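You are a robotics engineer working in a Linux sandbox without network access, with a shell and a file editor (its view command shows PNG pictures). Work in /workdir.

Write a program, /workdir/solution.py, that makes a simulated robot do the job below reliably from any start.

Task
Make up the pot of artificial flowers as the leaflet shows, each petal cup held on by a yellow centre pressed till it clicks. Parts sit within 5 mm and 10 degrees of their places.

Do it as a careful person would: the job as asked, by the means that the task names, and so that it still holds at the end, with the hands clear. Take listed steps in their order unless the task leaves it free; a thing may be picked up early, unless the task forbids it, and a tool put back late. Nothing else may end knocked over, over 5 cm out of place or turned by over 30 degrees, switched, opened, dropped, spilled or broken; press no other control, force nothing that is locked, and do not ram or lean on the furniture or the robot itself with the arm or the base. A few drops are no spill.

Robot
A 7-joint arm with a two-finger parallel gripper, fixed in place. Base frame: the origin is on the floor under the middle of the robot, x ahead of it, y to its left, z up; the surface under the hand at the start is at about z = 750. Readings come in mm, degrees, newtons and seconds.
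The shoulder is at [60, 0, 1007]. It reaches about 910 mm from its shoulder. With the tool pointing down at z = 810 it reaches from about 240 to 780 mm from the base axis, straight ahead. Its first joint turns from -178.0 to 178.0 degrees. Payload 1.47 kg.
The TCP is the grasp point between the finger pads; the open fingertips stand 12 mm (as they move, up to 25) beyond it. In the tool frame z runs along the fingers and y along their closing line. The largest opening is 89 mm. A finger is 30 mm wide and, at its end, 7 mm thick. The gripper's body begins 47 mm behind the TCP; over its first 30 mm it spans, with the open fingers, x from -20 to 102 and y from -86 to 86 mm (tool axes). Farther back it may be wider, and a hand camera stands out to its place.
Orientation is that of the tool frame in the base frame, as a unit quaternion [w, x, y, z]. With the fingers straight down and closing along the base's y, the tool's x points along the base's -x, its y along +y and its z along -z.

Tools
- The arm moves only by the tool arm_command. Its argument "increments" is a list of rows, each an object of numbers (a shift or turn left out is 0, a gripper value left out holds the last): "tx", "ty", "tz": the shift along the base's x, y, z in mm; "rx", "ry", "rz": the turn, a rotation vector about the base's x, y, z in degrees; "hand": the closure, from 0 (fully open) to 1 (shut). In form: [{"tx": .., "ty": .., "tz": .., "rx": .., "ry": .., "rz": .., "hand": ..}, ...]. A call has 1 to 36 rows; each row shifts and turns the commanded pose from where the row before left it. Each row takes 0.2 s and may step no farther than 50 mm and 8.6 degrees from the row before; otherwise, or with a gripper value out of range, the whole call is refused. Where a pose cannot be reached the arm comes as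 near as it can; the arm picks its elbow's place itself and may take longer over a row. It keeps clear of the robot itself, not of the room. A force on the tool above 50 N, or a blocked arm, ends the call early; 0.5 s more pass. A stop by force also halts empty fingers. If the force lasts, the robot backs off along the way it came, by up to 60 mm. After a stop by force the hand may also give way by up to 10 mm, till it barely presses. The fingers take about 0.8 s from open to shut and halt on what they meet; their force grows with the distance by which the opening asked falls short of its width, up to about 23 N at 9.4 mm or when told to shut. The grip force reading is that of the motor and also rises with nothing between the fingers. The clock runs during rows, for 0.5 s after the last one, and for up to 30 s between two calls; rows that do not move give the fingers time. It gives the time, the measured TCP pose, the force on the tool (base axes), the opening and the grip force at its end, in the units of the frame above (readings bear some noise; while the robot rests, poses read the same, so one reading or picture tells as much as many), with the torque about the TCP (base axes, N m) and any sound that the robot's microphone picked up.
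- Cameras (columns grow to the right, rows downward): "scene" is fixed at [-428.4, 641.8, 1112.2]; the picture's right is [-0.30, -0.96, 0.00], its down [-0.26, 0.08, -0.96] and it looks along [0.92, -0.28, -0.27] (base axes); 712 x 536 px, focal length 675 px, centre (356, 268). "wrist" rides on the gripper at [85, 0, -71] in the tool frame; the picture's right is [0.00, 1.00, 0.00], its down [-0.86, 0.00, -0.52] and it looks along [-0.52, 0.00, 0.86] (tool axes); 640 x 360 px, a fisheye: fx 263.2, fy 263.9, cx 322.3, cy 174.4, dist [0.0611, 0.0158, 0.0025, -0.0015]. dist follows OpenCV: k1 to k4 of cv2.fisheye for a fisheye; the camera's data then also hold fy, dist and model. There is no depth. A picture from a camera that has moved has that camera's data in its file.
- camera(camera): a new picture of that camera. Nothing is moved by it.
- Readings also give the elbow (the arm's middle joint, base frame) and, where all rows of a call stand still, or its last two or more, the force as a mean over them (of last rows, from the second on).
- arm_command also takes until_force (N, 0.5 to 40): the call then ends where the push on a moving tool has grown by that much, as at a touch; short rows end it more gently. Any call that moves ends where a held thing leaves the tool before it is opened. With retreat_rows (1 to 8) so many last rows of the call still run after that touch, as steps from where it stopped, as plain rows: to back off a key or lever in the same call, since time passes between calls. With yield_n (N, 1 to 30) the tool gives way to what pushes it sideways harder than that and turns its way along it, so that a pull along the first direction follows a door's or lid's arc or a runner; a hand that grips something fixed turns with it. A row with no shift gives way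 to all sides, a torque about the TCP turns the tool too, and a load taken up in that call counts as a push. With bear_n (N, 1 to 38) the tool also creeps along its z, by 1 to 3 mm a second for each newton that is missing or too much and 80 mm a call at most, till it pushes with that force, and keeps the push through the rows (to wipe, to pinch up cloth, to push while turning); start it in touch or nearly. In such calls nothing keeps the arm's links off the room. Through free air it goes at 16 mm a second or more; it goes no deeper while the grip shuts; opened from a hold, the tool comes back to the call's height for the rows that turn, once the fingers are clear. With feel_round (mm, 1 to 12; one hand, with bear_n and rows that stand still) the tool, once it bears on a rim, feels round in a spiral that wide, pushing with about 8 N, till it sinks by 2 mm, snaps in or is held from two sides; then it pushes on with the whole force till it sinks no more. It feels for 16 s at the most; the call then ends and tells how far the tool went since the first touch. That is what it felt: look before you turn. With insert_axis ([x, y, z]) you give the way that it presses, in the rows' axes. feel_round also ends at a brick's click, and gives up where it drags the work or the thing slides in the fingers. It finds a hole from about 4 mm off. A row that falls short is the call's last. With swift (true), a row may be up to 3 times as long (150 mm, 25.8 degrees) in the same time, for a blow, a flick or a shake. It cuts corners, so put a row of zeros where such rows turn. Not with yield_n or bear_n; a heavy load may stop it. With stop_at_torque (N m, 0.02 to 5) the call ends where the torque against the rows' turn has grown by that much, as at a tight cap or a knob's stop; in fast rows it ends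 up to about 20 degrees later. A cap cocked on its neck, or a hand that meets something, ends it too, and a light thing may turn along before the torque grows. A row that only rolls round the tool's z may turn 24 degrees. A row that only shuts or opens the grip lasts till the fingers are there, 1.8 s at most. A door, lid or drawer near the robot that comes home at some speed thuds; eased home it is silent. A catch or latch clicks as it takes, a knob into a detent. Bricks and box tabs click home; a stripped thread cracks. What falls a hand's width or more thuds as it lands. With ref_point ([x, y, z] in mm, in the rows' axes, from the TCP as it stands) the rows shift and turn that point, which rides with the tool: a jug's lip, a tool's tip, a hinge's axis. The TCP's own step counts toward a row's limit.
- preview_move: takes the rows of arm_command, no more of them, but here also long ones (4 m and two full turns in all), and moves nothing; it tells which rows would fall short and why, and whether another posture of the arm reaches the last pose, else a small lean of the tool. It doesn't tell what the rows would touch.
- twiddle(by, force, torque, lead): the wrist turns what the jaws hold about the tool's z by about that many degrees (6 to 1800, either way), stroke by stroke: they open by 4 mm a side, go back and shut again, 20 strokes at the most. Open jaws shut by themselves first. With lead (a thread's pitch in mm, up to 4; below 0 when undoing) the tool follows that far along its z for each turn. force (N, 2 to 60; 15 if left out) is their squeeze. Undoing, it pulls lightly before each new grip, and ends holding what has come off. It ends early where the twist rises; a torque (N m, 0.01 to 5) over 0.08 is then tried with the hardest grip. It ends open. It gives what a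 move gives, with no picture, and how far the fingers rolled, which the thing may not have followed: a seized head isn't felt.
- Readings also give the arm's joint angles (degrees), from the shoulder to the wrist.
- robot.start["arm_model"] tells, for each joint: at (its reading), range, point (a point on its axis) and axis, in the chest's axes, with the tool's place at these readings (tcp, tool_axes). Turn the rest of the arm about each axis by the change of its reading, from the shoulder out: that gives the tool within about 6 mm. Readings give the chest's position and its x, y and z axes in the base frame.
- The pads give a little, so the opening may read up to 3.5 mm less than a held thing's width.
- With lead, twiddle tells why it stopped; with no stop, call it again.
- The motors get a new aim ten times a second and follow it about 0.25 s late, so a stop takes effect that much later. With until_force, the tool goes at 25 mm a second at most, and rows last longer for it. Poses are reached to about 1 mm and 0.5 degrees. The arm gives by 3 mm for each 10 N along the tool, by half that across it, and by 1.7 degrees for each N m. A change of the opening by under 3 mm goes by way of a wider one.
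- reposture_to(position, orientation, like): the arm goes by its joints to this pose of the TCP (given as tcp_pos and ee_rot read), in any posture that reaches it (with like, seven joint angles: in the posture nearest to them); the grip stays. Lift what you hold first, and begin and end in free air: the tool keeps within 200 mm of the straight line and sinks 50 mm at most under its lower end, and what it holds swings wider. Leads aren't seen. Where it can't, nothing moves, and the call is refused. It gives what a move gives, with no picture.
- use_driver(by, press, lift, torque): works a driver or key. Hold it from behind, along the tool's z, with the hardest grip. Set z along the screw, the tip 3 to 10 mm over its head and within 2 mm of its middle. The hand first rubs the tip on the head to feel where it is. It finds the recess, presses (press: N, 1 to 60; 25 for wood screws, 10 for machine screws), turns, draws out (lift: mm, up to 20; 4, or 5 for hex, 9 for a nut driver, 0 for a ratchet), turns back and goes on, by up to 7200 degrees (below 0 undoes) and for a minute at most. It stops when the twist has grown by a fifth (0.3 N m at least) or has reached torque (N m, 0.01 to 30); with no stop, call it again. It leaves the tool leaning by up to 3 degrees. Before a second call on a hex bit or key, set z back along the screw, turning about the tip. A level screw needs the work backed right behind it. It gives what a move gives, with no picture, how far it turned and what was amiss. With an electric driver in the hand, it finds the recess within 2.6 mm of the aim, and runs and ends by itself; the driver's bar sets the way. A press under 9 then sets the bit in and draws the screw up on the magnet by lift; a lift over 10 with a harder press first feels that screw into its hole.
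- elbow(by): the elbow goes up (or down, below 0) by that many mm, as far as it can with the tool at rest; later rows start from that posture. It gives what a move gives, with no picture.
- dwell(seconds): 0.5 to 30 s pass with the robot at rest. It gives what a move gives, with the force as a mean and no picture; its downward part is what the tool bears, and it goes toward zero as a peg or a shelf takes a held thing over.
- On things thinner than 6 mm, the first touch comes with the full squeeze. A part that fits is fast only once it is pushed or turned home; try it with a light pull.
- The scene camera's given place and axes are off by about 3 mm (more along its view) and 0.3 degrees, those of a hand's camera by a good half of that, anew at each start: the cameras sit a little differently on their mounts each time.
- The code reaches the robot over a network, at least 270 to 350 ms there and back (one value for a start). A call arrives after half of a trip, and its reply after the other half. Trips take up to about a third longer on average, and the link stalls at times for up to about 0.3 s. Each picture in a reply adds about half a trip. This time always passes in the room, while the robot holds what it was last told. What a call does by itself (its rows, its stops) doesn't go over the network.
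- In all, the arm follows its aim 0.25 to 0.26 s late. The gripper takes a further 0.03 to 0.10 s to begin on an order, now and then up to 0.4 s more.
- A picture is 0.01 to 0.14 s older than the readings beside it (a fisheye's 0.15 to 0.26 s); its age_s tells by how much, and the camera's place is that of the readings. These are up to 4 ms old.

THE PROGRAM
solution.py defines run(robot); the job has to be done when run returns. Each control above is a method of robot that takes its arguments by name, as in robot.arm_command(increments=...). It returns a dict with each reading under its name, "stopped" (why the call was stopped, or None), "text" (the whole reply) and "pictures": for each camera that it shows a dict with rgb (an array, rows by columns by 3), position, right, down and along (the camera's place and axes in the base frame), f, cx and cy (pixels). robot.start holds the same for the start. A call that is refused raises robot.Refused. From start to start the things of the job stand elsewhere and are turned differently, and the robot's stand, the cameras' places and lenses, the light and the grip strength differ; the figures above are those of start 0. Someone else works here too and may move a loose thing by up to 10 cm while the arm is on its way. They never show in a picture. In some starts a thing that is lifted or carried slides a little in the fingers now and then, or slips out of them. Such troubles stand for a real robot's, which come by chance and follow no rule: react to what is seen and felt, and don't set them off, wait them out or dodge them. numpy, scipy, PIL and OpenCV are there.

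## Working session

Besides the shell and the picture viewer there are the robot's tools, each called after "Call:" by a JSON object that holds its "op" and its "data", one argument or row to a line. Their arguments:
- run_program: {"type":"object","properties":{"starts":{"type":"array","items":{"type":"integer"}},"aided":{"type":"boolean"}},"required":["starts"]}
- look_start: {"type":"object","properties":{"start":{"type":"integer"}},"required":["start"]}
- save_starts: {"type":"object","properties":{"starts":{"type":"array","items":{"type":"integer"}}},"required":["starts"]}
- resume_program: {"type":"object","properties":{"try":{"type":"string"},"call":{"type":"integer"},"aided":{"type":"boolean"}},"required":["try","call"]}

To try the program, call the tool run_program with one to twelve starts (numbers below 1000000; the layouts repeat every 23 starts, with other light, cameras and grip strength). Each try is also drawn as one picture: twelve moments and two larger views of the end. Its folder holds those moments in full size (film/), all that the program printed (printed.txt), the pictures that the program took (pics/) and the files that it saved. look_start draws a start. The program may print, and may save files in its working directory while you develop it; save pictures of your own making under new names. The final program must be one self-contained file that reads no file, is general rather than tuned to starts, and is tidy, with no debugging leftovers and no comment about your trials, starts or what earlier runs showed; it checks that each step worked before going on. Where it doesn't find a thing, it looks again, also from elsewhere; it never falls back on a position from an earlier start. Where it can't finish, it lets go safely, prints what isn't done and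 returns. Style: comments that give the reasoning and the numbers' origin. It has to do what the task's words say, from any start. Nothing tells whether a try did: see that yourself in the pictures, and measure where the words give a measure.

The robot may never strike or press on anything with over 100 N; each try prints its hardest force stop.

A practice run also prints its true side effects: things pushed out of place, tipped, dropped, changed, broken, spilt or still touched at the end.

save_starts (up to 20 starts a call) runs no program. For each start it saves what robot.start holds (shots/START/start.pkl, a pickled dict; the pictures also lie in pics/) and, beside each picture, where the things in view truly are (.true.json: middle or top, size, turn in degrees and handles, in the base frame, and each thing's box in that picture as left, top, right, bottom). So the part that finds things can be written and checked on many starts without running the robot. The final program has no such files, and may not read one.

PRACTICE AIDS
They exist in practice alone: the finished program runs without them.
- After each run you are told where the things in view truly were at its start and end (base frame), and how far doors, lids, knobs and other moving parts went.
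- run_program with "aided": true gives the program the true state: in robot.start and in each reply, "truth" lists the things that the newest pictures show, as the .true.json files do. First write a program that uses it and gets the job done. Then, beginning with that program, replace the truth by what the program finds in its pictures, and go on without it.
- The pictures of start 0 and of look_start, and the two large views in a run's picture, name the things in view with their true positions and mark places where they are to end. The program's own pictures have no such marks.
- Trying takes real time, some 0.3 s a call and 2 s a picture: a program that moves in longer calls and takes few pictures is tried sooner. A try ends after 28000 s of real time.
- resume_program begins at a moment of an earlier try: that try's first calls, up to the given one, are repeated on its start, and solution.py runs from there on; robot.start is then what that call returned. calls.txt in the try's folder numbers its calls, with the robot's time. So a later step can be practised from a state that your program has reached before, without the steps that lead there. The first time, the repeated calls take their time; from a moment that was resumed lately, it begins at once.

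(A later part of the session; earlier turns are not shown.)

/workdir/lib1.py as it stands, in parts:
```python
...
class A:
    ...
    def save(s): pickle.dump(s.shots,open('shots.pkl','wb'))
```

Call:
{"op": "run_program", "data": {
  "starts": [161,170,171,172,173,175,176,178,179,180,183]
}}

```text
start 161: the program ran to its end; ended at 1141 s after 517 calls; force stops 0; side effects: none; picture: runs/035_start161/film.png
truly, at the start (base frame, mm): square pot middle [413.0, 414.0, 791.0], turned -50.0 degrees; stem block middle [141.0, 590.0, 775.0], turned -91.0 degrees; flower stem middle [395.0, 579.0, 825.0], turned -45.0 degrees; petal cup middle [481.0, 322.0, 770.0], turned 14.0 degrees; flower stem middle [357.0, 618.0, 825.0], turned -45.0 degrees; petal cup middle [535.0, 223.0, 770.0], turned 122.0 degrees; flower stem middle [318.0, 658.0, 825.0], turned -45.0 degrees; petal cup middle [375.0, 267.0, 770.0], turned 100.0 degrees; flower stem middle [280.0, 697.0, 825.0], turned -45.0 degrees; petal cup middle [472.0, 162.0, 770.0], turned -99.0 degrees; leaf sprig middle [296.0, 510.0, 773.0], turned 169.0 degrees; leaf sprig middle [110.0, 517.0, 771.0], turned -25.0 degrees; leaf sprig middle [235.0, 362.0, 770.0], turned -82.0 degrees; leaf sprig middle [226.0, 593.0, 774.0], turned 7.0 degrees; bud spike middle [581.0, 369.0, 848.0], turned -45.0 degrees; flower centre middle [622.0, 280.0, 770.0], turned -121.0 degrees
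truly, at the end (base frame, mm): square pot middle [413.0, 414.0, 791.0], turned -49.0 degrees; stem block middle [412.0, 414.0, 819.0], turned -139.0 degrees; flower stem middle [391.0, 439.0, 870.0], turned 119.0 degrees; petal cup middle [447.0, 375.0, 927.0], turned 72.0 degrees; flower stem middle [436.0, 434.0, 870.0], turned -4.0 degrees; petal cup middle [378.0, 455.0, 927.0], turned -7.0 degrees; flower stem middle [388.0, 393.0, 870.0], turned 40.0 degrees; petal cup middle [372.0, 380.0, 927.0], turned 17.0 degrees; flower stem middle [433.0, 390.0, 870.0], turned 143.0 degrees; petal cup middle [452.0, 447.0, 927.0], turned 49.0 degrees; leaf sprig middle [451.0, 412.0, 856.0], turned -133.0 degrees; leaf sprig middle [372.0, 417.0, 856.0], turned 122.0 degrees; leaf sprig middle [415.0, 454.0, 855.0], turned 124.0 degrees; leaf sprig middle [409.0, 374.0, 855.0], turned 40.0 degrees; bud spike middle [414.0, 412.0, 896.0], turned 0.0 degrees; flower centre middle [453.0, 448.0, 933.0], turned 138.0 degrees
Setback: the petal cup is not where it was taken to be.
The pot of flowers is made up.
heard ['snap', 'snap', 'snap', 'snap']

start 170: the program ran to its end; ended at 1457 s after 665 calls; force stops 0; side effects: none; picture: runs/035_start170/film.png
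truly, at the start (base frame, mm): square pot middle [436.0, 354.0, 791.0], turned -43.0 degrees; stem block middle [314.0, 261.0, 775.0], turned 153.0 degrees; flower stem middle [399.0, 491.0, 825.0], turned -43.0 degrees; petal cup middle [473.0, 200.0, 770.0], turned 59.0 degrees; flower stem middle [358.0, 528.0, 825.0], turned -43.0 degrees; petal cup middle [535.0, 167.0, 770.0], turned -43.0 degrees; flower stem middle [318.0, 566.0, 825.0], turned -43.0 degrees; petal cup middle [383.0, 105.0, 764.0], turned -141.0 degrees; flower stem middle [278.0, 603.0, 825.0], turned -43.0 degrees; petal cup middle [478.0, 56.0, 770.0], turned -165.0 degrees; leaf sprig middle [306.0, 497.0, 773.0], turned 151.0 degrees; leaf sprig middle [275.0, 540.0, 775.0], turned 84.0 degrees; leaf sprig middle [260.0, 307.0, 780.0], turned 179.0 degrees; leaf sprig middle [119.0, 430.0, 773.0], turned -127.0 degrees; bud spike middle [594.0, 289.0, 848.0], turned -43.0 degrees; flower centre middle [675.0, 246.0, 770.0], turned -160.0 degrees
truly, at the end (base frame, mm): square pot middle [436.0, 354.0, 791.0], turned -43.0 degrees; stem block middle [437.0, 354.0, 819.0], turned 137.0 degrees; flower stem middle [416.0, 330.0, 870.0], turned 35.0 degrees; petal cup middle [471.0, 394.0, 927.0], turned 113.0 degrees; flower stem middle [413.0, 376.0, 870.0], turned -55.0 degrees; petal cup middle [398.0, 390.0, 927.0], turned -169.0 degrees; flower stem middle [458.0, 378.0, 870.0], turned 59.0 degrees; petal cup middle [476.0, 319.0, 927.0], turned -55.0 degrees; flower stem middle [461.0, 333.0, 870.0], turned 100.0 degrees; petal cup middle [402.0, 314.0, 927.0], turned -22.0 degrees; leaf sprig middle [477.0, 356.0, 855.0], turned 131.0 degrees; leaf sprig middle [438.0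, 314.0, 855.0], turned -34.0 degrees; leaf sprig middle [397.0, 352.0, 856.0], turned 47.0 degrees; leaf sprig middle [435.0, 394.0, 855.0], turned -135.0 degrees; bud spike middle [437.0, 353.0, 896.0], turned -43.0 degrees; flower centre middle [477.0, 319.0, 933.0], turned -142.0 degrees
Setback: the flower centre does not go in.
The pot of flowers is made up.
heard ['snap', 'snap', 'snap', 'snap']

start 171: the program ran to its end; ended at 1285 s after 562 calls; force stops 0; side effects: none; picture: runs/035_start171/film.png
truly, at the start (base frame, mm): square pot middle [386.0, 508.0, 791.0], turned 112.0 degrees; stem block middle [238.0, 391.0, 775.0], turned -139.0 degrees; flower stem middle [335.0, 632.0, 825.0], turned -45.0 degrees; petal cup middle [422.0, 401.0, 770.0], turned 135.0 degrees; flower stem middle [296.0, 671.0, 825.0], turned -45.0 degrees; petal cup middle [503.0, 321.0, 770.0], turned 170.0 degrees; flower stem middle [257.0, 710.0, 825.0], turned -45.0 degrees; petal cup middle [330.0, 322.0, 770.0], turned -171.0 degrees; flower stem middle [218.0, 749.0, 825.0], turned -45.0 degrees; petal cup middle [383.0, 170.0, 764.0], turned -143.0 degrees; leaf sprig middle [282.0, 589.0, 773.0], turned -147.0 degrees; leaf sprig middle [55.0, 610.0, 773.0], turned -43.0 degrees; leaf sprig middle [122.0, 489.0, 773.0], turned -116.0 degrees; leaf sprig middle [95.0, 679.0, 770.0], turned -132.0 degrees; bud spike middle [522.0, 424.0, 848.0], turned -45.0 degrees; flower centre middle [655.0, 347.0, 770.0], turned -61.0 degrees
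truly, at the end (base frame, mm): square pot middle [386.0, 508.0, 791.0], turned 112.0 degrees; stem block middle [385.0, 507.0, 819.0], turned -158.0 degrees; flower stem middle [415.0, 519.0, 870.0], turned -13.0 degrees; petal cup middle [404.0, 458.0, 927.0], turned -115.0 degrees; flower stem middle [374.0, 537.0, 870.0], turned 69.0 degrees; petal cup middle [434.0, 528.0, 927.0], turned 133.0 degrees; flower stem middle [397.0, 477.0, 870.0], turned 125.0 degrees; petal cup middle [366.0, 556.0, 927.0], turned 91.0 degrees; flower stem middle [356.0, 495.0, 870.0], turned 69.0 degrees; petal cup middle [337.0, 486.0, 927.0], turned 6.0 degrees; leaf sprig middle [422.0, 492.0, 856.0], turned -142.0 degrees; leaf sprig middle [370.0, 470.0, 855.0], turned 20.0 degrees; leaf sprig middle [400.0, 544.0, 855.0], turned -151.0 degrees; leaf sprig middle [349.0, 523.0, 856.0], turned 30.0 degrees; bud spike middle [384.0, 505.0, 896.0], turned -45.0 degrees; flower centre middle [366.0, 557.0, 933.0], turned 115.0 degrees
Setback: the stem block is not where it was taken to be.
Setback: it slipped out of the fingers.
The pot of flowers is made up.
heard ['thud', 'snap', 'snap', 'snap', 'snap']

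start 172: the program ran to its end; ended at 1143 s after 512 calls; force stops 0; side effects: none; picture: runs/035_start172/film.png
truly, at the start (base frame, mm): square pot middle [469.0, 383.0, 791.0], turned 87.0 degrees; stem block middle [307.0, 293.0, 775.0], turned -45.0 degrees; flower stem middle [370.0, 526.0, 825.0], turned -45.0 degrees; petal cup middle [434.0, 258.0, 770.0], turned -45.0 degrees; flower stem middle [331.0, 565.0, 825.0], turned -45.0 degrees; petal cup middle [461.0, 197.0, 770.0], turned -134.0 degrees; flower stem middle [292.0, 604.0, 825.0], turned -45.0 degrees; petal cup middle [296.0, 186.0, 764.0], turned -163.0 degrees; flower stem middle [254.0, 643.0, 825.0], turned -45.0 degrees; petal cup middle [421.0, 88.0, 770.0], turned 131.0 degrees; leaf sprig middle [249.0, 451.0, 773.0], turned -138.0 degrees; leaf sprig middle [267.0, 509.0, 773.0], turned -3.0 degrees; leaf sprig middle [219.0, 321.0, 773.0], turned 44.0 degrees; leaf sprig middle [120.0, 588.0, 765.0], turned 170.0 degrees; bud spike middle [558.0, 317.0, 848.0], turned -45.0 degrees; flower centre middle [682.0, 272.0, 770.0], turned 150.0 degrees
truly, at the end (base frame, mm): square pot middle [469.0, 383.0, 791.0], turned 87.0 degrees; stem block middle [468.0, 383.0, 819.0], turned -3.0 degrees; flower stem middle [469.0, 415.0, 870.0], turned 76.0 degrees; petal cup middle [467.0, 331.0, 927.0], turned -93.0 degrees; flower stem middle [467.0, 352.0, 870.0], turned -105.0 degrees; petal cup middle [470.0, 436.0, 927.0], turned 80.0 degrees; flower stem middle [436.0, 385.0, 870.0], turned -49.0 degrees; petal cup middle [521.0, 383.0, 927.0], turned 139.0 degrees; flower stem middle [500.0, 383.0, 870.0], turned -15.0 degrees; petal cup middle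 [416.0, 386.0, 927.0], turned -162.0 degrees; leaf sprig middle [441.0, 413.0, 855.0], turned -174.0 degrees; leaf sprig middle [498.0, 410.0, 855.0], turned 56.0 degrees; leaf sprig middle [438.0, 356.0, 855.0], turned -4.0 degrees; leaf sprig middle [495.0, 354.0, 855.0], turned 119.0 degrees; bud spike middle [468.0, 380.0, 896.0], turned -17.0 degrees; flower centre middle [522.0, 383.0, 933.0], turned -142.0 degrees
The pot of flowers is made up.
heard ['snap', 'snap', 'snap', 'snap']

start 173: the program ran to its end; ended at 1203 s after 563 calls; force stops 0; side effects: none; picture: runs/035_start173/film.png
truly, at the start (base frame, mm): square pot middle [434.0, 408.0, 791.0], turned -163.0 degrees; stem block middle [248.0, 352.0, 775.0], turned -45.0 degrees; flower stem middle [342.0, 554.0, 825.0], turned -45.0 degrees; petal cup middle [404.0, 285.0, 770.0], turned -45.0 degrees; flower stem middle [303.0, 593.0, 825.0], turned -45.0 degrees; petal cup middle [473.0, 187.0, 770.0], turned 139.0 degrees; flower stem middle [264.0, 632.0, 825.0], turned -45.0 degrees; petal cup middle [314.0, 237.0, 770.0], turned 156.0 degrees; flower stem middle [226.0, 671.0, 825.0], turned -45.0 degrees; petal cup middle [362.0, 142.0, 770.0], turned -20.0 degrees; leaf sprig middle [332.0, 443.0, 773.0], turned 34.0 degrees; leaf sprig middle [169.0, 371.0, 773.0], turned 13.0 degrees; leaf sprig middle [80.0, 450.0, 773.0], turned 47.0 degrees; leaf sprig middle [126.0, 538.0, 773.0], turned 35.0 degrees; bud spike middle [528.0, 344.0, 848.0], turned -45.0 degrees; flower centre middle [640.0, 309.0, 770.0], turned 138.0 degrees
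truly, at the end (base frame, mm): square pot middle [434.0, 408.0, 791.0], turned -163.0 degrees; stem block middle [435.0, 409.0, 819.0], turned -73.0 degrees; flower stem middle [426.0, 439.0, 870.0], turned 95.0 degrees; petal cup middle [450.0, 358.0, 927.0], turned -62.0 degrees; flower stem middle [465.0, 418.0, 870.0], turned -18.0 degrees; petal cup middle [420.0, 459.0, 927.0], turned -57.0 degrees; flower stem middle [405.0, 399.0, 870.0], turned 5.0 degrees; petal cup middle [385.0, 392.0, 927.0], turned 75.0 degrees; flower stem middle [444.0, 378.0, 870.0], turned 72.0 degrees; petal cup middle [486.0, 423.0, 927.0], turned 134.0 degrees; leaf sprig middle [416.0, 373.0, 855.0], turned 2.0 degrees; leaf sprig middle [399.0, 427.0, 855.0], turned -66.0 degrees; leaf sprig middle [453.0, 444.0, 855.0], turned -131.0 degrees; leaf sprig middle [470.0, 390.0, 855.0], turned 76.0 degrees; bud spike middle [432.0, 408.0, 896.0], turned -165.0 degrees; flower centre middle [450.0, 357.0, 933.0], turned 128.0 degrees
The pot of flowers is made up.
heard ['snap', 'snap', 'snap', 'snap']

start 175: the program ran to its end; ended at 1091 s after 495 calls; force stops 0; side effects: none; picture: runs/035_start175/film.png
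truly, at the start (base frame, mm): square pot middle [564.0, -76.0, 791.0], turned -32.0 degrees; stem block middle [374.0, -60.0, 775.0], turned -90.0 degrees; flower stem middle [584.0, 60.0, 825.0], turned -90.0 degrees; petal cup middle [401.0, -141.0, 770.0], turned 120.0 degrees; flower stem middle [584.0, 115.0, 825.0], turned -90.0 degrees; petal cup middle [456.0, -266.0, 770.0], turned -125.0 degrees; flower stem middle [584.0, 170.0, 825.0], turned -90.0 degrees; petal cup middle [309.0, -160.0, 770.0], turned 149.0 degrees; flower stem middle [584.0, 225.0, 825.0], turned -90.0 degrees; petal cup middle [290.0, -258.0, 764.0], turned -138.0 degrees; leaf sprig middle [407.0, 217.0, 773.0], turned -173.0 degrees; leaf sprig middle [463.0, 282.0, 768.0], turned -41.0 degrees; leaf sprig middle [415.0, 6.0, 773.0], turned -6.0 degrees; leaf sprig middle [340.0, 200.0, 772.0], turned -108.0 degrees; bud spike middle [569.0, -220.0, 848.0], turned -90.0 degrees; flower centre middle [608.0, -288.0, 770.0], turned -119.0 degrees
truly, at the end (base frame, mm): square pot middle [564.0, -76.0, 791.0], turned -32.0 degrees; stem block middle [563.0, -76.0, 819.0], turned -32.0 degrees; flower stem middle [581.0, -50.0, 870.0], turned -158.0 degrees; petal cup middle [592.0, -33.0, 927.0], turned -58.0 degrees; flower stem middle [545.0, -103.0, 870.0], turned 22.0 degrees; petal cup middle [518.0, -48.0, 927.0], turned -36.0 degrees; flower stem middle [590.0, -93.0, 870.0], turned -46.0 degrees; petal cup middle [534.0, -120.0, 927.0], turned 148.0 degrees; flower stem middle [536.0, -59.0, 870.0], turned -68.0 degrees; petal cup middle [608.0, -103.0, 927.0], turned 170.0 degrees; leaf sprig middle [524.0, -85.0, 855.0], turned -37.0 degrees; leaf sprig middle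 [572.0, -115.0, 856.0], turned 141.0 degrees; leaf sprig middle [554.0, -37.0, 855.0], turned 160.0 degrees; leaf sprig middle [602.0, -68.0, 856.0], turned -107.0 degrees; bud spike middle [561.0, -77.0, 896.0], turned -90.0 degrees; flower centre middle [609.0, -104.0, 933.0], turned -133.0 degrees
The pot of flowers is made up.
heard ['snap', 'snap', 'snap', 'snap']

start 176: the program ran to its end; ended at 1123 s after 504 calls; force stops 0; side effects: none; picture: runs/035_start176/film.png
truly, at the start (base frame, mm): square pot middle [461.0, -8.0, 791.0], turned -90.0 degrees; stem block middle [304.0, 22.0, 775.0], turned -69.0 degrees; flower stem middle [536.0, 112.0, 825.0], turned -90.0 degrees; petal cup middle [375.0, -102.0, 770.0], turned 177.0 degrees; flower stem middle [536.0, 167.0, 825.0], turned -90.0 degrees; petal cup middle [354.0, -188.0, 770.0], turned 139.0 degrees; flower stem middle [535.0, 222.0, 825.0], turned -90.0 degrees; petal cup middle [270.0, -59.0, 770.0], turned -17.0 degrees; flower stem middle [535.0, 277.0, 825.0], turned -90.0 degrees; petal cup middle [269.0, -196.0, 770.0], turned 153.0 degrees; leaf sprig middle [458.0, 97.0, 773.0], turned 90.0 degrees; leaf sprig middle [407.0, 284.0, 773.0], turned -110.0 degrees; leaf sprig middle [247.0, 75.0, 770.0], turned -21.0 degrees; leaf sprig middle [368.0, 316.0, 768.0], turned 134.0 degrees; bud spike middle [522.0, -168.0, 848.0], turned -90.0 degrees; flower centre middle [562.0, -220.0, 770.0], turned 69.0 degrees
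truly, at the end (base frame, mm): square pot middle [461.0, -8.0, 791.0], turned -90.0 degrees; stem block middle [462.0, -8.0, 819.0], turned -90.0 degrees; flower stem middle [462.0, 24.0, 870.0], turned -125.0 degrees; petal cup middle [463.0, -60.0, 927.0], turned 179.0 degrees; flower stem middle [494.0, -7.0, 870.0], turned 35.0 degrees; petal cup middle [515.0, -6.0, 927.0], turned 46.0 degrees; flower stem middle [430.0, -8.0, 870.0], turned -34.0 degrees; petal cup middle [409.0, -7.0, 927.0], turned 151.0 degrees; flower stem middle [463.0, -40.0, 870.0], turned -124.0 degrees; petal cup middle [462.0, 45.0, 927.0], turned -177.0 degrees; leaf sprig middle [490.0, -36.0, 855.0], turned 3.0 degrees; leaf sprig middle [434.0, 21.0, 855.0], turned -92.0 degrees; leaf sprig middle [434.0, -36.0, 855.0], turned -55.0 degrees; leaf sprig middle [490.0, 21.0, 855.0], turned -173.0 degrees; bud spike middle [460.0, -8.0, 896.0], turned -180.0 degrees; flower centre middle [516.0, -6.0, 933.0], turned -167.0 degrees
The pot of flowers is made up.
heard ['snap', 'snap', 'snap', 'snap']

start 178: the program ran to its end; ended at 1334 s after 607 calls; force stops 0; side effects: none; picture: runs/035_start178/film.png
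truly, at the start (base frame, mm): square pot middle [471.0, 393.0, 791.0], turned -95.0 degrees; stem block middle [371.0, 324.0, 775.0], turned 132.0 degrees; flower stem middle [366.0, 520.0, 825.0], turned -44.0 degrees; petal cup middle [434.0, 252.0, 770.0], turned -44.0 degrees; flower stem middle [327.0, 558.0, 825.0], turned -44.0 degrees; petal cup middle [495.0, 193.0, 770.0], turned -44.0 degrees; flower stem middle [287.0, 596.0, 825.0], turned -44.0 degrees; petal cup middle [337.0, 192.0, 770.0], turned -7.0 degrees; flower stem middle [248.0, 634.0, 825.0], turned -44.0 degrees; petal cup middle [398.0, 131.0, 770.0], turned 146.0 degrees; leaf sprig middle [53.0, 529.0, 768.0], turned 22.0 degrees; leaf sprig middle [103.0, 590.0, 768.0], turned 38.0 degrees; leaf sprig middle [283.0, 517.0, 778.0], turned 142.0 degrees; leaf sprig middle [152.0, 384.0, 773.0], turned -24.0 degrees; bud spike middle [557.0, 314.0, 848.0], turned -44.0 degrees; flower centre middle [635.0, 284.0, 770.0], turned -98.0 degrees
truly, at the end (base frame, mm): square pot middle [471.0, 393.0, 791.0], turned -95.0 degrees; stem block middle [471.0, 394.0, 819.0], turned 175.0 degrees; flower stem middle [475.0, 426.0, 870.0], turned 74.0 degrees; petal cup middle [524.0, 392.0, 927.0], turned -69.0 degrees; flower stem middle [439.0, 397.0, 870.0], turned -17.0 degrees; petal cup middle [419.0, 399.0, 927.0], turned -142.0 degrees; flower stem middle [503.0, 392.0, 870.0], turned 139.0 degrees; petal cup middle [477.0, 446.0, 927.0], turned 42.0 degrees; flower stem middle [468.0, 362.0, 870.0], turned 73.0 degrees; petal cup middle [465.0, 342.0, 927.0], turned -73.0 degrees; leaf sprig middle [497.0, 364.0, 856.0], turned -170.0 degrees; leaf sprig middle [441.0, 368.0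, 856.0], turned 101.0 degrees; leaf sprig middle [502.0, 420.0, 855.0], turned 159.0 degrees; leaf sprig middle [445.0, 425.0, 855.0], turned -110.0 degrees; bud spike middle [472.0, 396.0, 896.0], turned -44.0 degrees; flower centre middle [465.0, 340.0, 933.0], turned -141.0 degrees
The pot of flowers is made up.
heard ['snap', 'snap', 'snap', 'snap']

start 179: the program ran to its end; ended at 1190 s after 524 calls; force stops 0; side effects: none; picture: runs/035_start179/film.png
truly, at the start (base frame, mm): square pot middle [398.0, 462.0, 791.0], turned -46.0 degrees; stem block middle [324.0, 365.0, 775.0], turned 104.0 degrees; flower stem middle [369.0, 601.0, 825.0], turned -46.0 degrees; petal cup middle [461.0, 329.0, 770.0], turned -42.0 degrees; flower stem middle [331.0, 641.0, 825.0], turned -46.0 degrees; petal cup middle [546.0, 280.0, 770.0], turned -140.0 degrees; flower stem middle [293.0, 680.0, 825.0], turned -46.0 degrees; petal cup middle [360.0, 240.0, 770.0], turned -8.0 degrees; flower stem middle [255.0, 720.0, 825.0], turned -46.0 degrees; petal cup middle [442.0, 197.0, 770.0], turned 57.0 degrees; leaf sprig middle [234.0, 523.0, 773.0], turned -111.0 degrees; leaf sprig middle [32.0, 539.0, 768.0], turned -118.0 degrees; leaf sprig middle [212.0, 388.0, 772.0], turned -6.0 degrees; leaf sprig middle [124.0, 579.0, 773.0], turned 12.0 degrees; bud spike middle [552.0, 389.0, 848.0], turned -46.0 degrees; flower centre middle [718.0, 306.0, 756.0], turned -138.0 degrees
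truly, at the end (base frame, mm): square pot middle [398.0, 462.0, 791.0], turned -46.0 degrees; stem block middle [398.0, 462.0, 819.0], turned 134.0 degrees; flower stem middle [377.0, 486.0, 870.0], turned 121.0 degrees; petal cup middle [359.0, 427.0, 927.0], turned -167.0 degrees; flower stem middle [421.0, 484.0, 870.0], turned -4.0 degrees; petal cup middle [435.0, 425.0, 927.0], turned -114.0 degrees; flower stem middle [375.0, 441.0, 870.0], turned 41.0 degrees; petal cup middle [436.0, 499.0, 927.0], turned -40.0 degrees; flower stem middle [420.0, 440.0, 870.0], turned 146.0 degrees; petal cup middle [363.0, 501.0, 927.0], turned -113.0 degrees; leaf sprig middle [438.0, 461.0, 855.0], turned 130.0 degrees; leaf sprig middle [399.0, 502.0, 855.0], turned 139.0 degrees; leaf sprig middle [358.0, 464.0, 855.0], turned -120.0 degrees; leaf sprig middle [397.0, 422.0, 855.0], turned -31.0 degrees; bud spike middle [398.0, 459.0, 896.0], turned -16.0 degrees; flower centre middle [436.0, 424.0, 933.0], turned 110.0 degrees
The pot of flowers is made up.
heard ['snap', 'snap', 'snap', 'snap']

start 180: the program ran to its end; ended at 1090 s after 513 calls; force stops 0; side effects: none; picture: runs/035_start180/film.png
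truly, at the start (base frame, mm): square pot middle [320.0, 460.0, 791.0], turned -46.0 degrees; stem block middle [249.0, 369.0, 775.0], turned -36.0 degrees; flower stem middle [291.0, 598.0, 825.0], turned -46.0 degrees; petal cup middle [349.0, 328.0, 770.0], turned -46.0 degrees; flower stem middle [253.0, 638.0, 825.0], turned -46.0 degrees; petal cup middle [422.0, 255.0, 770.0], turned 73.0 degrees; flower stem middle [215.0, 678.0, 825.0], turned -46.0 degrees; petal cup middle [301.0, 280.0, 771.0], turned -15.0 degrees; flower stem middle [177.0, 717.0, 825.0], turned -46.0 degrees; petal cup middle [321.0, 193.0, 770.0], turned -60.0 degrees; leaf sprig middle [139.0, 406.0, 773.0], turned -152.0 degrees; leaf sprig middle [-11.0, 602.0, 770.0], turned -72.0 degrees; leaf sprig middle [138.0, 544.0, 773.0], turned 24.0 degrees; leaf sprig middle [41.0, 497.0, 773.0], turned 22.0 degrees; bud spike middle [475.0, 387.0, 848.0], turned -46.0 degrees; flower centre middle [550.0, 269.0, 770.0], turned 6.0 degrees
truly, at the end (base frame, mm): square pot middle [320.0, 460.0, 791.0], turned -46.0 degrees; stem block middle [319.0, 460.0, 819.0], turned -46.0 degrees; flower stem middle [297.0, 483.0, 870.0], turned 122.0 degrees; petal cup middle [357.0, 423.0, 927.0], turned -69.0 degrees; flower stem middle [342.0, 482.0, 870.0], turned 9.0 degrees; petal cup middle [358.0, 496.0, 927.0], turned -96.0 degrees; flower stem middle [297.0, 438.0, 870.0], turned -4.0 degrees; petal cup middle [282.0, 423.0, 927.0], turned 34.0 degrees; flower stem middle [342.0, 437.0, 870.0], turned 124.0 degrees; petal cup middle [283.0, 498.0, 927.0], turned 141.0 degrees; leaf sprig middle [318.0, 420.0, 855.0], turned 40.0 degrees; leaf sprig middle [320.0, 500.0, 855.0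], turned 149.0 degrees; leaf sprig middle [359.0, 459.0, 856.0], turned -52.0 degrees; leaf sprig middle [279.0, 460.0, 856.0], turned 118.0 degrees; bud spike middle [320.0, 457.0, 896.0], turned -46.0 degrees; flower centre middle [281.0, 422.0, 933.0], turned 86.0 degrees
The pot of flowers is made up.
heard ['snap', 'snap', 'snap', 'snap']

start 183: the program ran to its end; ended at 1240 s after 559 calls; force stops 0; side effects: none; picture: runs/035_start183/film.png
truly, at the start (base frame, mm): square pot middle [531.0, -149.0, 791.0], turned -9.0 degrees; stem block middle [423.0, -107.0, 775.0], turned -180.0 degrees; flower stem middle [585.0, 40.0, 825.0], turned -91.0 degrees; petal cup middle [438.0, -193.0, 770.0], turned -91.0 degrees; flower stem middle [586.0, 95.0, 825.0], turned -91.0 degrees; petal cup middle [420.0, -259.0, 770.0], turned -93.0 degrees; flower stem middle [587.0, 150.0, 825.0], turned -91.0 degrees; petal cup middle [338.0, -200.0, 770.0], turned 64.0 degrees; flower stem middle [587.0, 205.0, 825.0], turned -91.0 degrees; petal cup middle [336.0, -277.0, 771.0], turned -90.0 degrees; leaf sprig middle [466.0, -13.0, 773.0], turned -110.0 degrees; leaf sprig middle [451.0, 60.0, 775.0], turned 18.0 degrees; leaf sprig middle [563.0, -40.0, 773.0], turned -68.0 degrees; leaf sprig middle [363.0, -22.0, 773.0], turned 132.0 degrees; bud spike middle [568.0, -240.0, 848.0], turned -91.0 degrees; flower centre middle [592.0, -319.0, 770.0], turned -38.0 degrees
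truly, at the end (base frame, mm): square pot middle [531.0, -149.0, 791.0], turned -9.0 degrees; stem block middle [531.0, -149.0, 819.0], turned -99.0 degrees; flower stem middle [536.0, -118.0, 870.0], turned -133.0 degrees; petal cup middle [584.0, -156.0, 927.0], turned 169.0 degrees; flower stem middle [500.0, -144.0, 870.0], turned -44.0 degrees; petal cup middle [480.0, -139.0, 927.0], turned -29.0 degrees; flower stem middle [527.0, -181.0, 870.0], turned 46.0 degrees; petal cup middle [525.0, -201.0, 927.0], turned -100.0 degrees; flower stem middle [563.0, -153.0, 870.0], turned 26.0 degrees; petal cup middle [540.0, -97.0, 927.0], turned 110.0 degrees; leaf sprig middle [555.0, -182.0, 855.0], turned 7.0 degrees; leaf sprig middle [499.0, -173.0, 855.0], turned -11.0 degrees; leaf sprig middle [507.0, -117.0, 855.0], turned -114.0 degrees; leaf sprig middle [564.0, -125.0, 855.0], turned 86.0 degrees; bud spike middle [529.0, -147.0, 896.0], turned -90.0 degrees; flower centre middle [478.0, -139.0, 933.0], turned -79.0 degrees
The pot of flowers is made up.
heard ['snap', 'snap', 'snap', 'snap']
```

```bash
cd /workdir; cp final_candidate.py solution.py; tail -12 solution.py
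```

```text
def run(robot):
    job = Job(robot)
    job.make_up()
    empty = job.empty_places()
    for kind, hole in empty:
        print(f"Not done: the {kind.name} " + ("in the pot." if kind is BLOCK else f"at hole {hole} of the block."))
    if job.arm.popped:
        print("Not done: a centre has popped off its pin.")
    elif not empty:
        print("The pot of flowers is made up.")
```

```bash
cd /workdir; ls runs/035_start161/film | tr '\n' ' '; python - <<'E'
from PIL import Image, ImageDraw
import glob
ds=sorted(glob.glob('runs/035_*'))
W,H=480,300
m=Image.new('RGB',(W*3,H*4))
for i,d in enumerate(ds):
    im=Image.open(d+'/film.png').convert('RGB').crop((640,610,1280,990)).resize((W,H),Image.LANCZOS)
    ImageDraw.Draw(im).text((4,4),d[-3:],fill='white')
    m.paste(im,(W*(i%3),H*(i//3)))
m.save('v/end035.png')
m=Image.new('RGB',(W*3,270*4))
for i,d in enumerate(ds):
    im=Image.open(sorted(glob.glob(d+'/pics/*wrist*.png'))[-2]).convert('RGB').resize((W,270),Image.LANCZOS)
    ImageDraw.Draw(im).text((4,4),d[-3:],fill='white')
    m.paste(im,(W*(i%3),270*(i//3)))
m.save('v/end035b.png')
E
echo; cmp solution.py final_candidate.py && echo same; diff solution.py runs/035_start161/solution.py | cut -c1-100; grep -n -i "import \|open(\|pickle\|truth\|trial\|start [0-9]\|layout\|debug\|earlier run\|TODO" solution.py | cut -c1-160; sed -n 1,30p solution.py; python -m pyflakes solution.py 2>&1 | head
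```

```text
00_0s.png 01_57s.png 02_97s.png 03_129s.png 04_191s.png 05_269s.png 06_377s.png 07_521s.png 08_726s.png 09_848s.png 10_998s.png 11_1141s.png 
same
2254a2255,2269
> 
> 
> import time
> _note, _run, _heard = Arm.note, run, []
> def _timed(self, reply):
>     if time.time() > 1798032600:
>         raise SystemExit("cut off by the test's wall-clock limit")
>     _note(self, reply)
>     _heard.extend(line[7:] for line in self.text.split("\n") if line.startswith("heard: "))
> Arm.note = _timed
> def run(robot):
>     try:
>         _run(robot)
>     finally:
>         print("heard", _heard)
10:import copy
12:import cv2
13:import numpy as np
14:from scipy import ndimage
15:from scipy.optimize import least_squares
16:from scipy.spatial import cKDTree
17:from scipy.spatial.transform import Rotation
"""Makes up the pot of artificial flowers in the order of the leaflet.

The leaflet's steps: the stem block into the pot, four leaf sprigs into the corner holes, four flower stems into the
edge holes, a petal cup on each stem, a yellow centre on each cup, and the bud spike into the middle hole.

Every part goes the same way: find it from above, fit its outline in close pictures, choose a grasp that is clear both
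where it lies and where it goes, measure it again in the fingers, push it home by feel, let go and look at the result.
Lengths are in mm, angles in degrees, forces in N.
"""
import copy

import cv2
import numpy as np
from scipy import ndimage
from scipy.optimize import least_squares
from scipy.spatial import cKDTree
from scipy.spatial.transform import Rotation

cv2.setNumThreads(1)

# ---------------------------------------------------------------------------------------------------------- geometry

UP = np.array([0.0, 0.0, 1.0])
EAST = np.array([1.0, 0.0, 0.0])


def unit(v):
    v = np.asarray(v, float)
    return v / (np.linalg.norm(v, axis=-1, keepdims=True) + 1e-12)
python3.13: No module named pyflakes
```

View /workdir/v/end035.png

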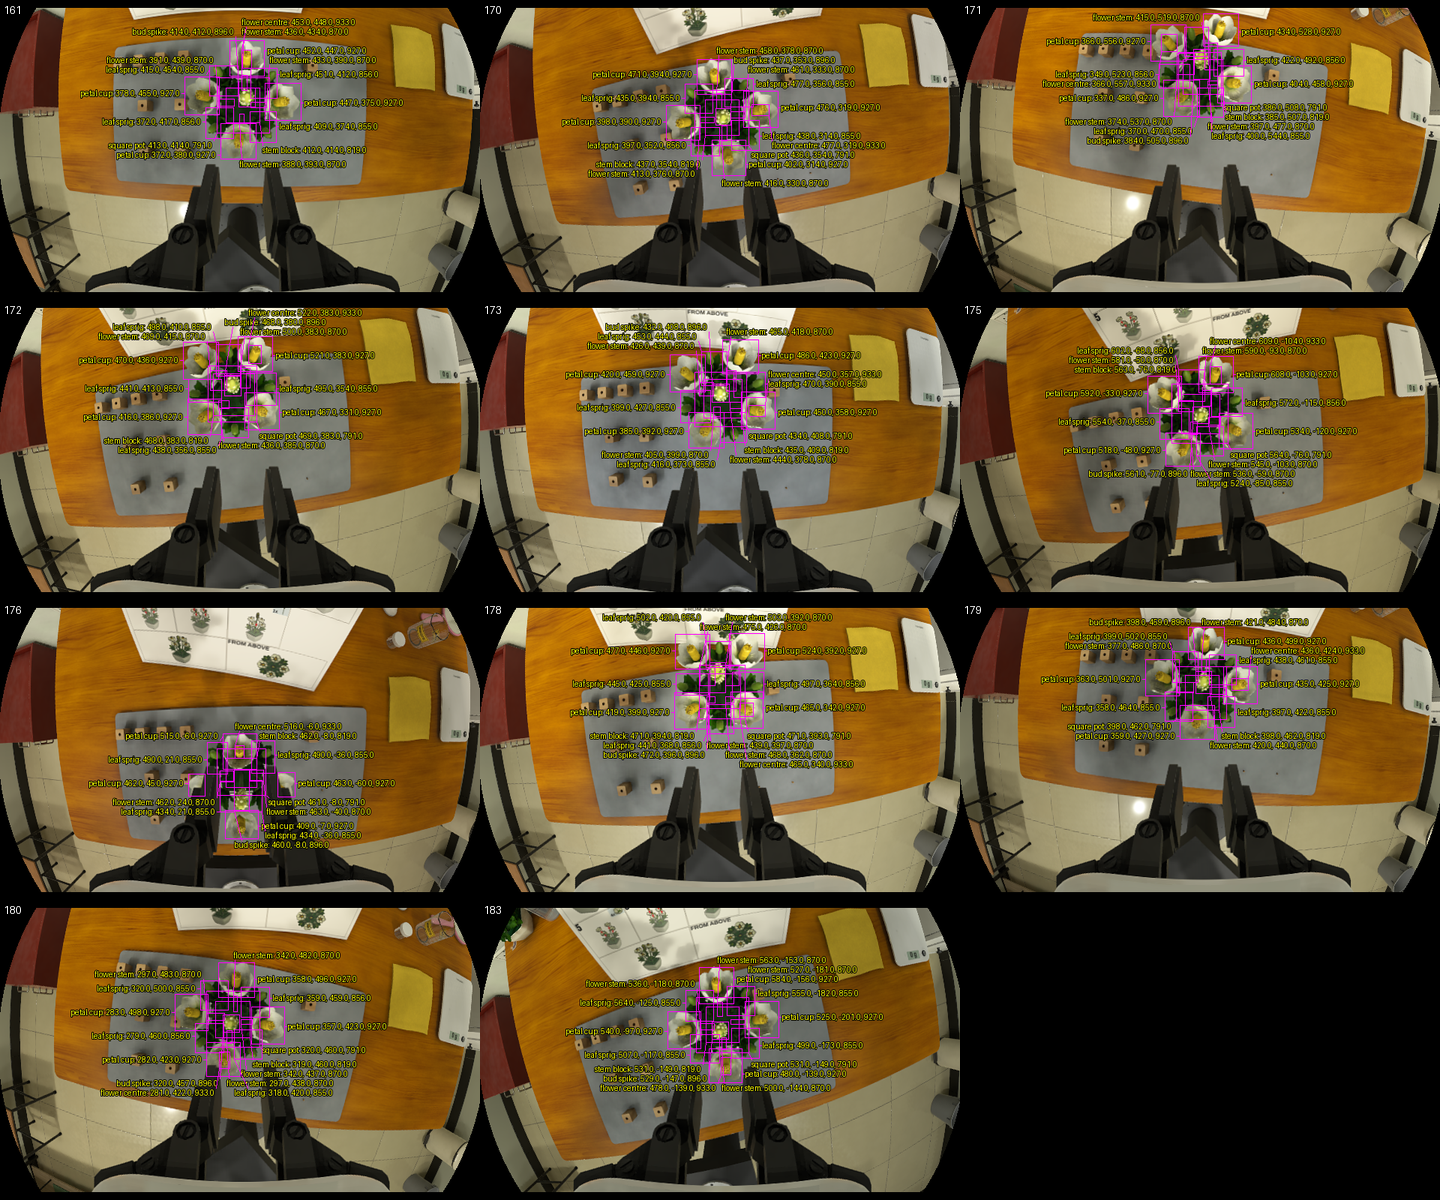

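View /workdir/v/end035b.png

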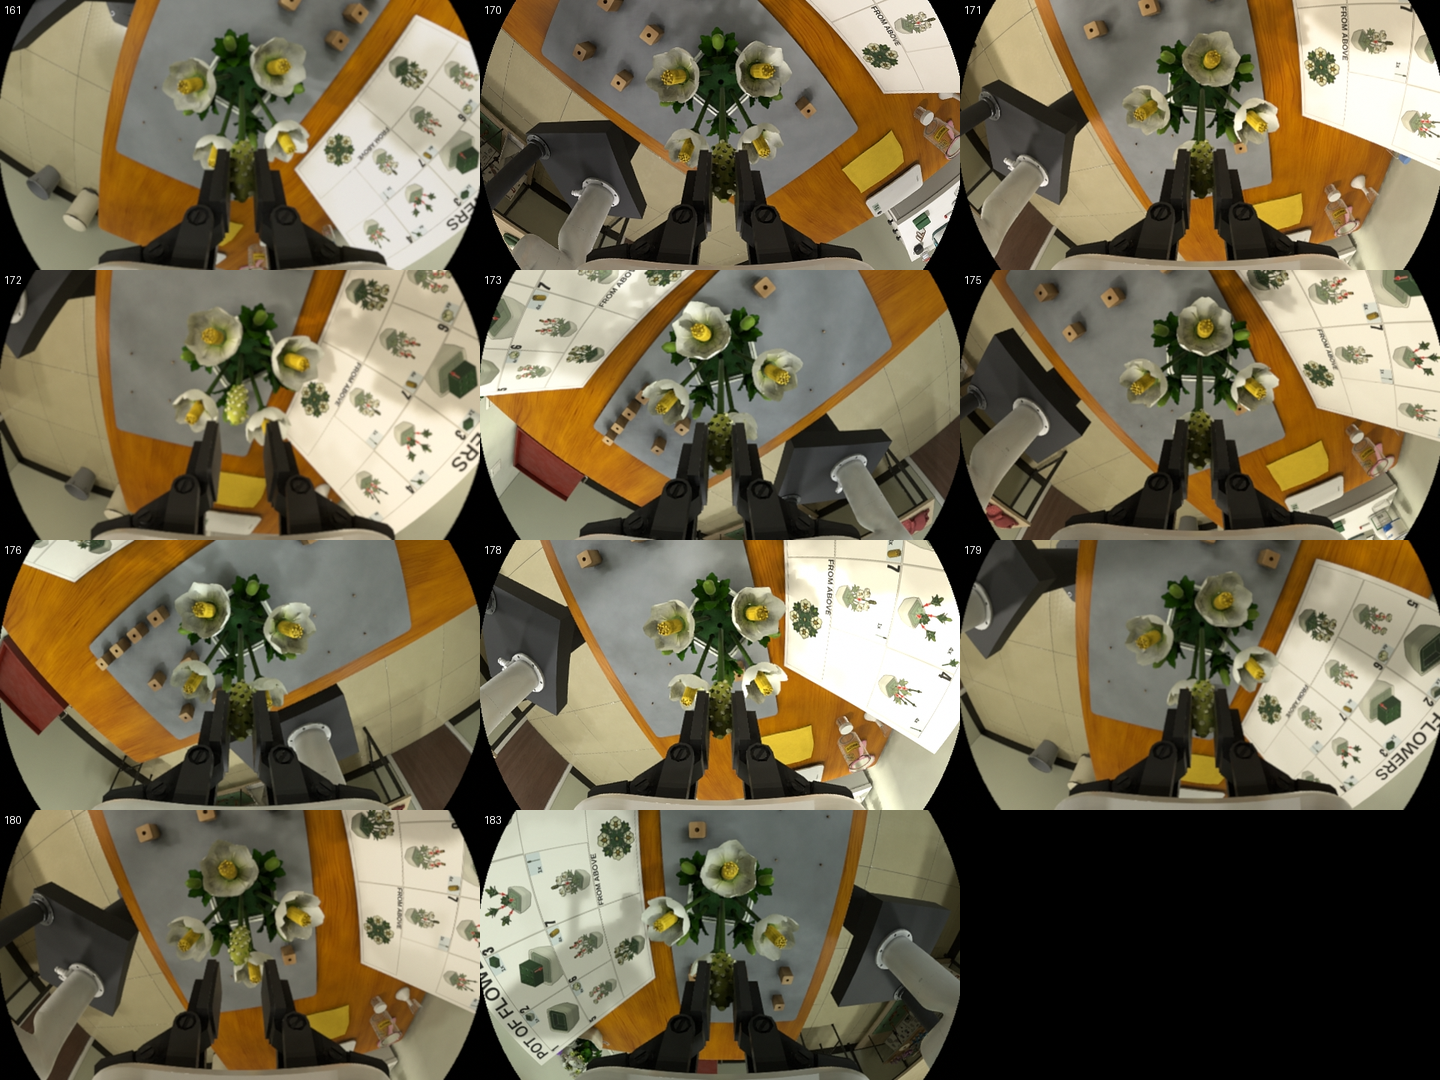

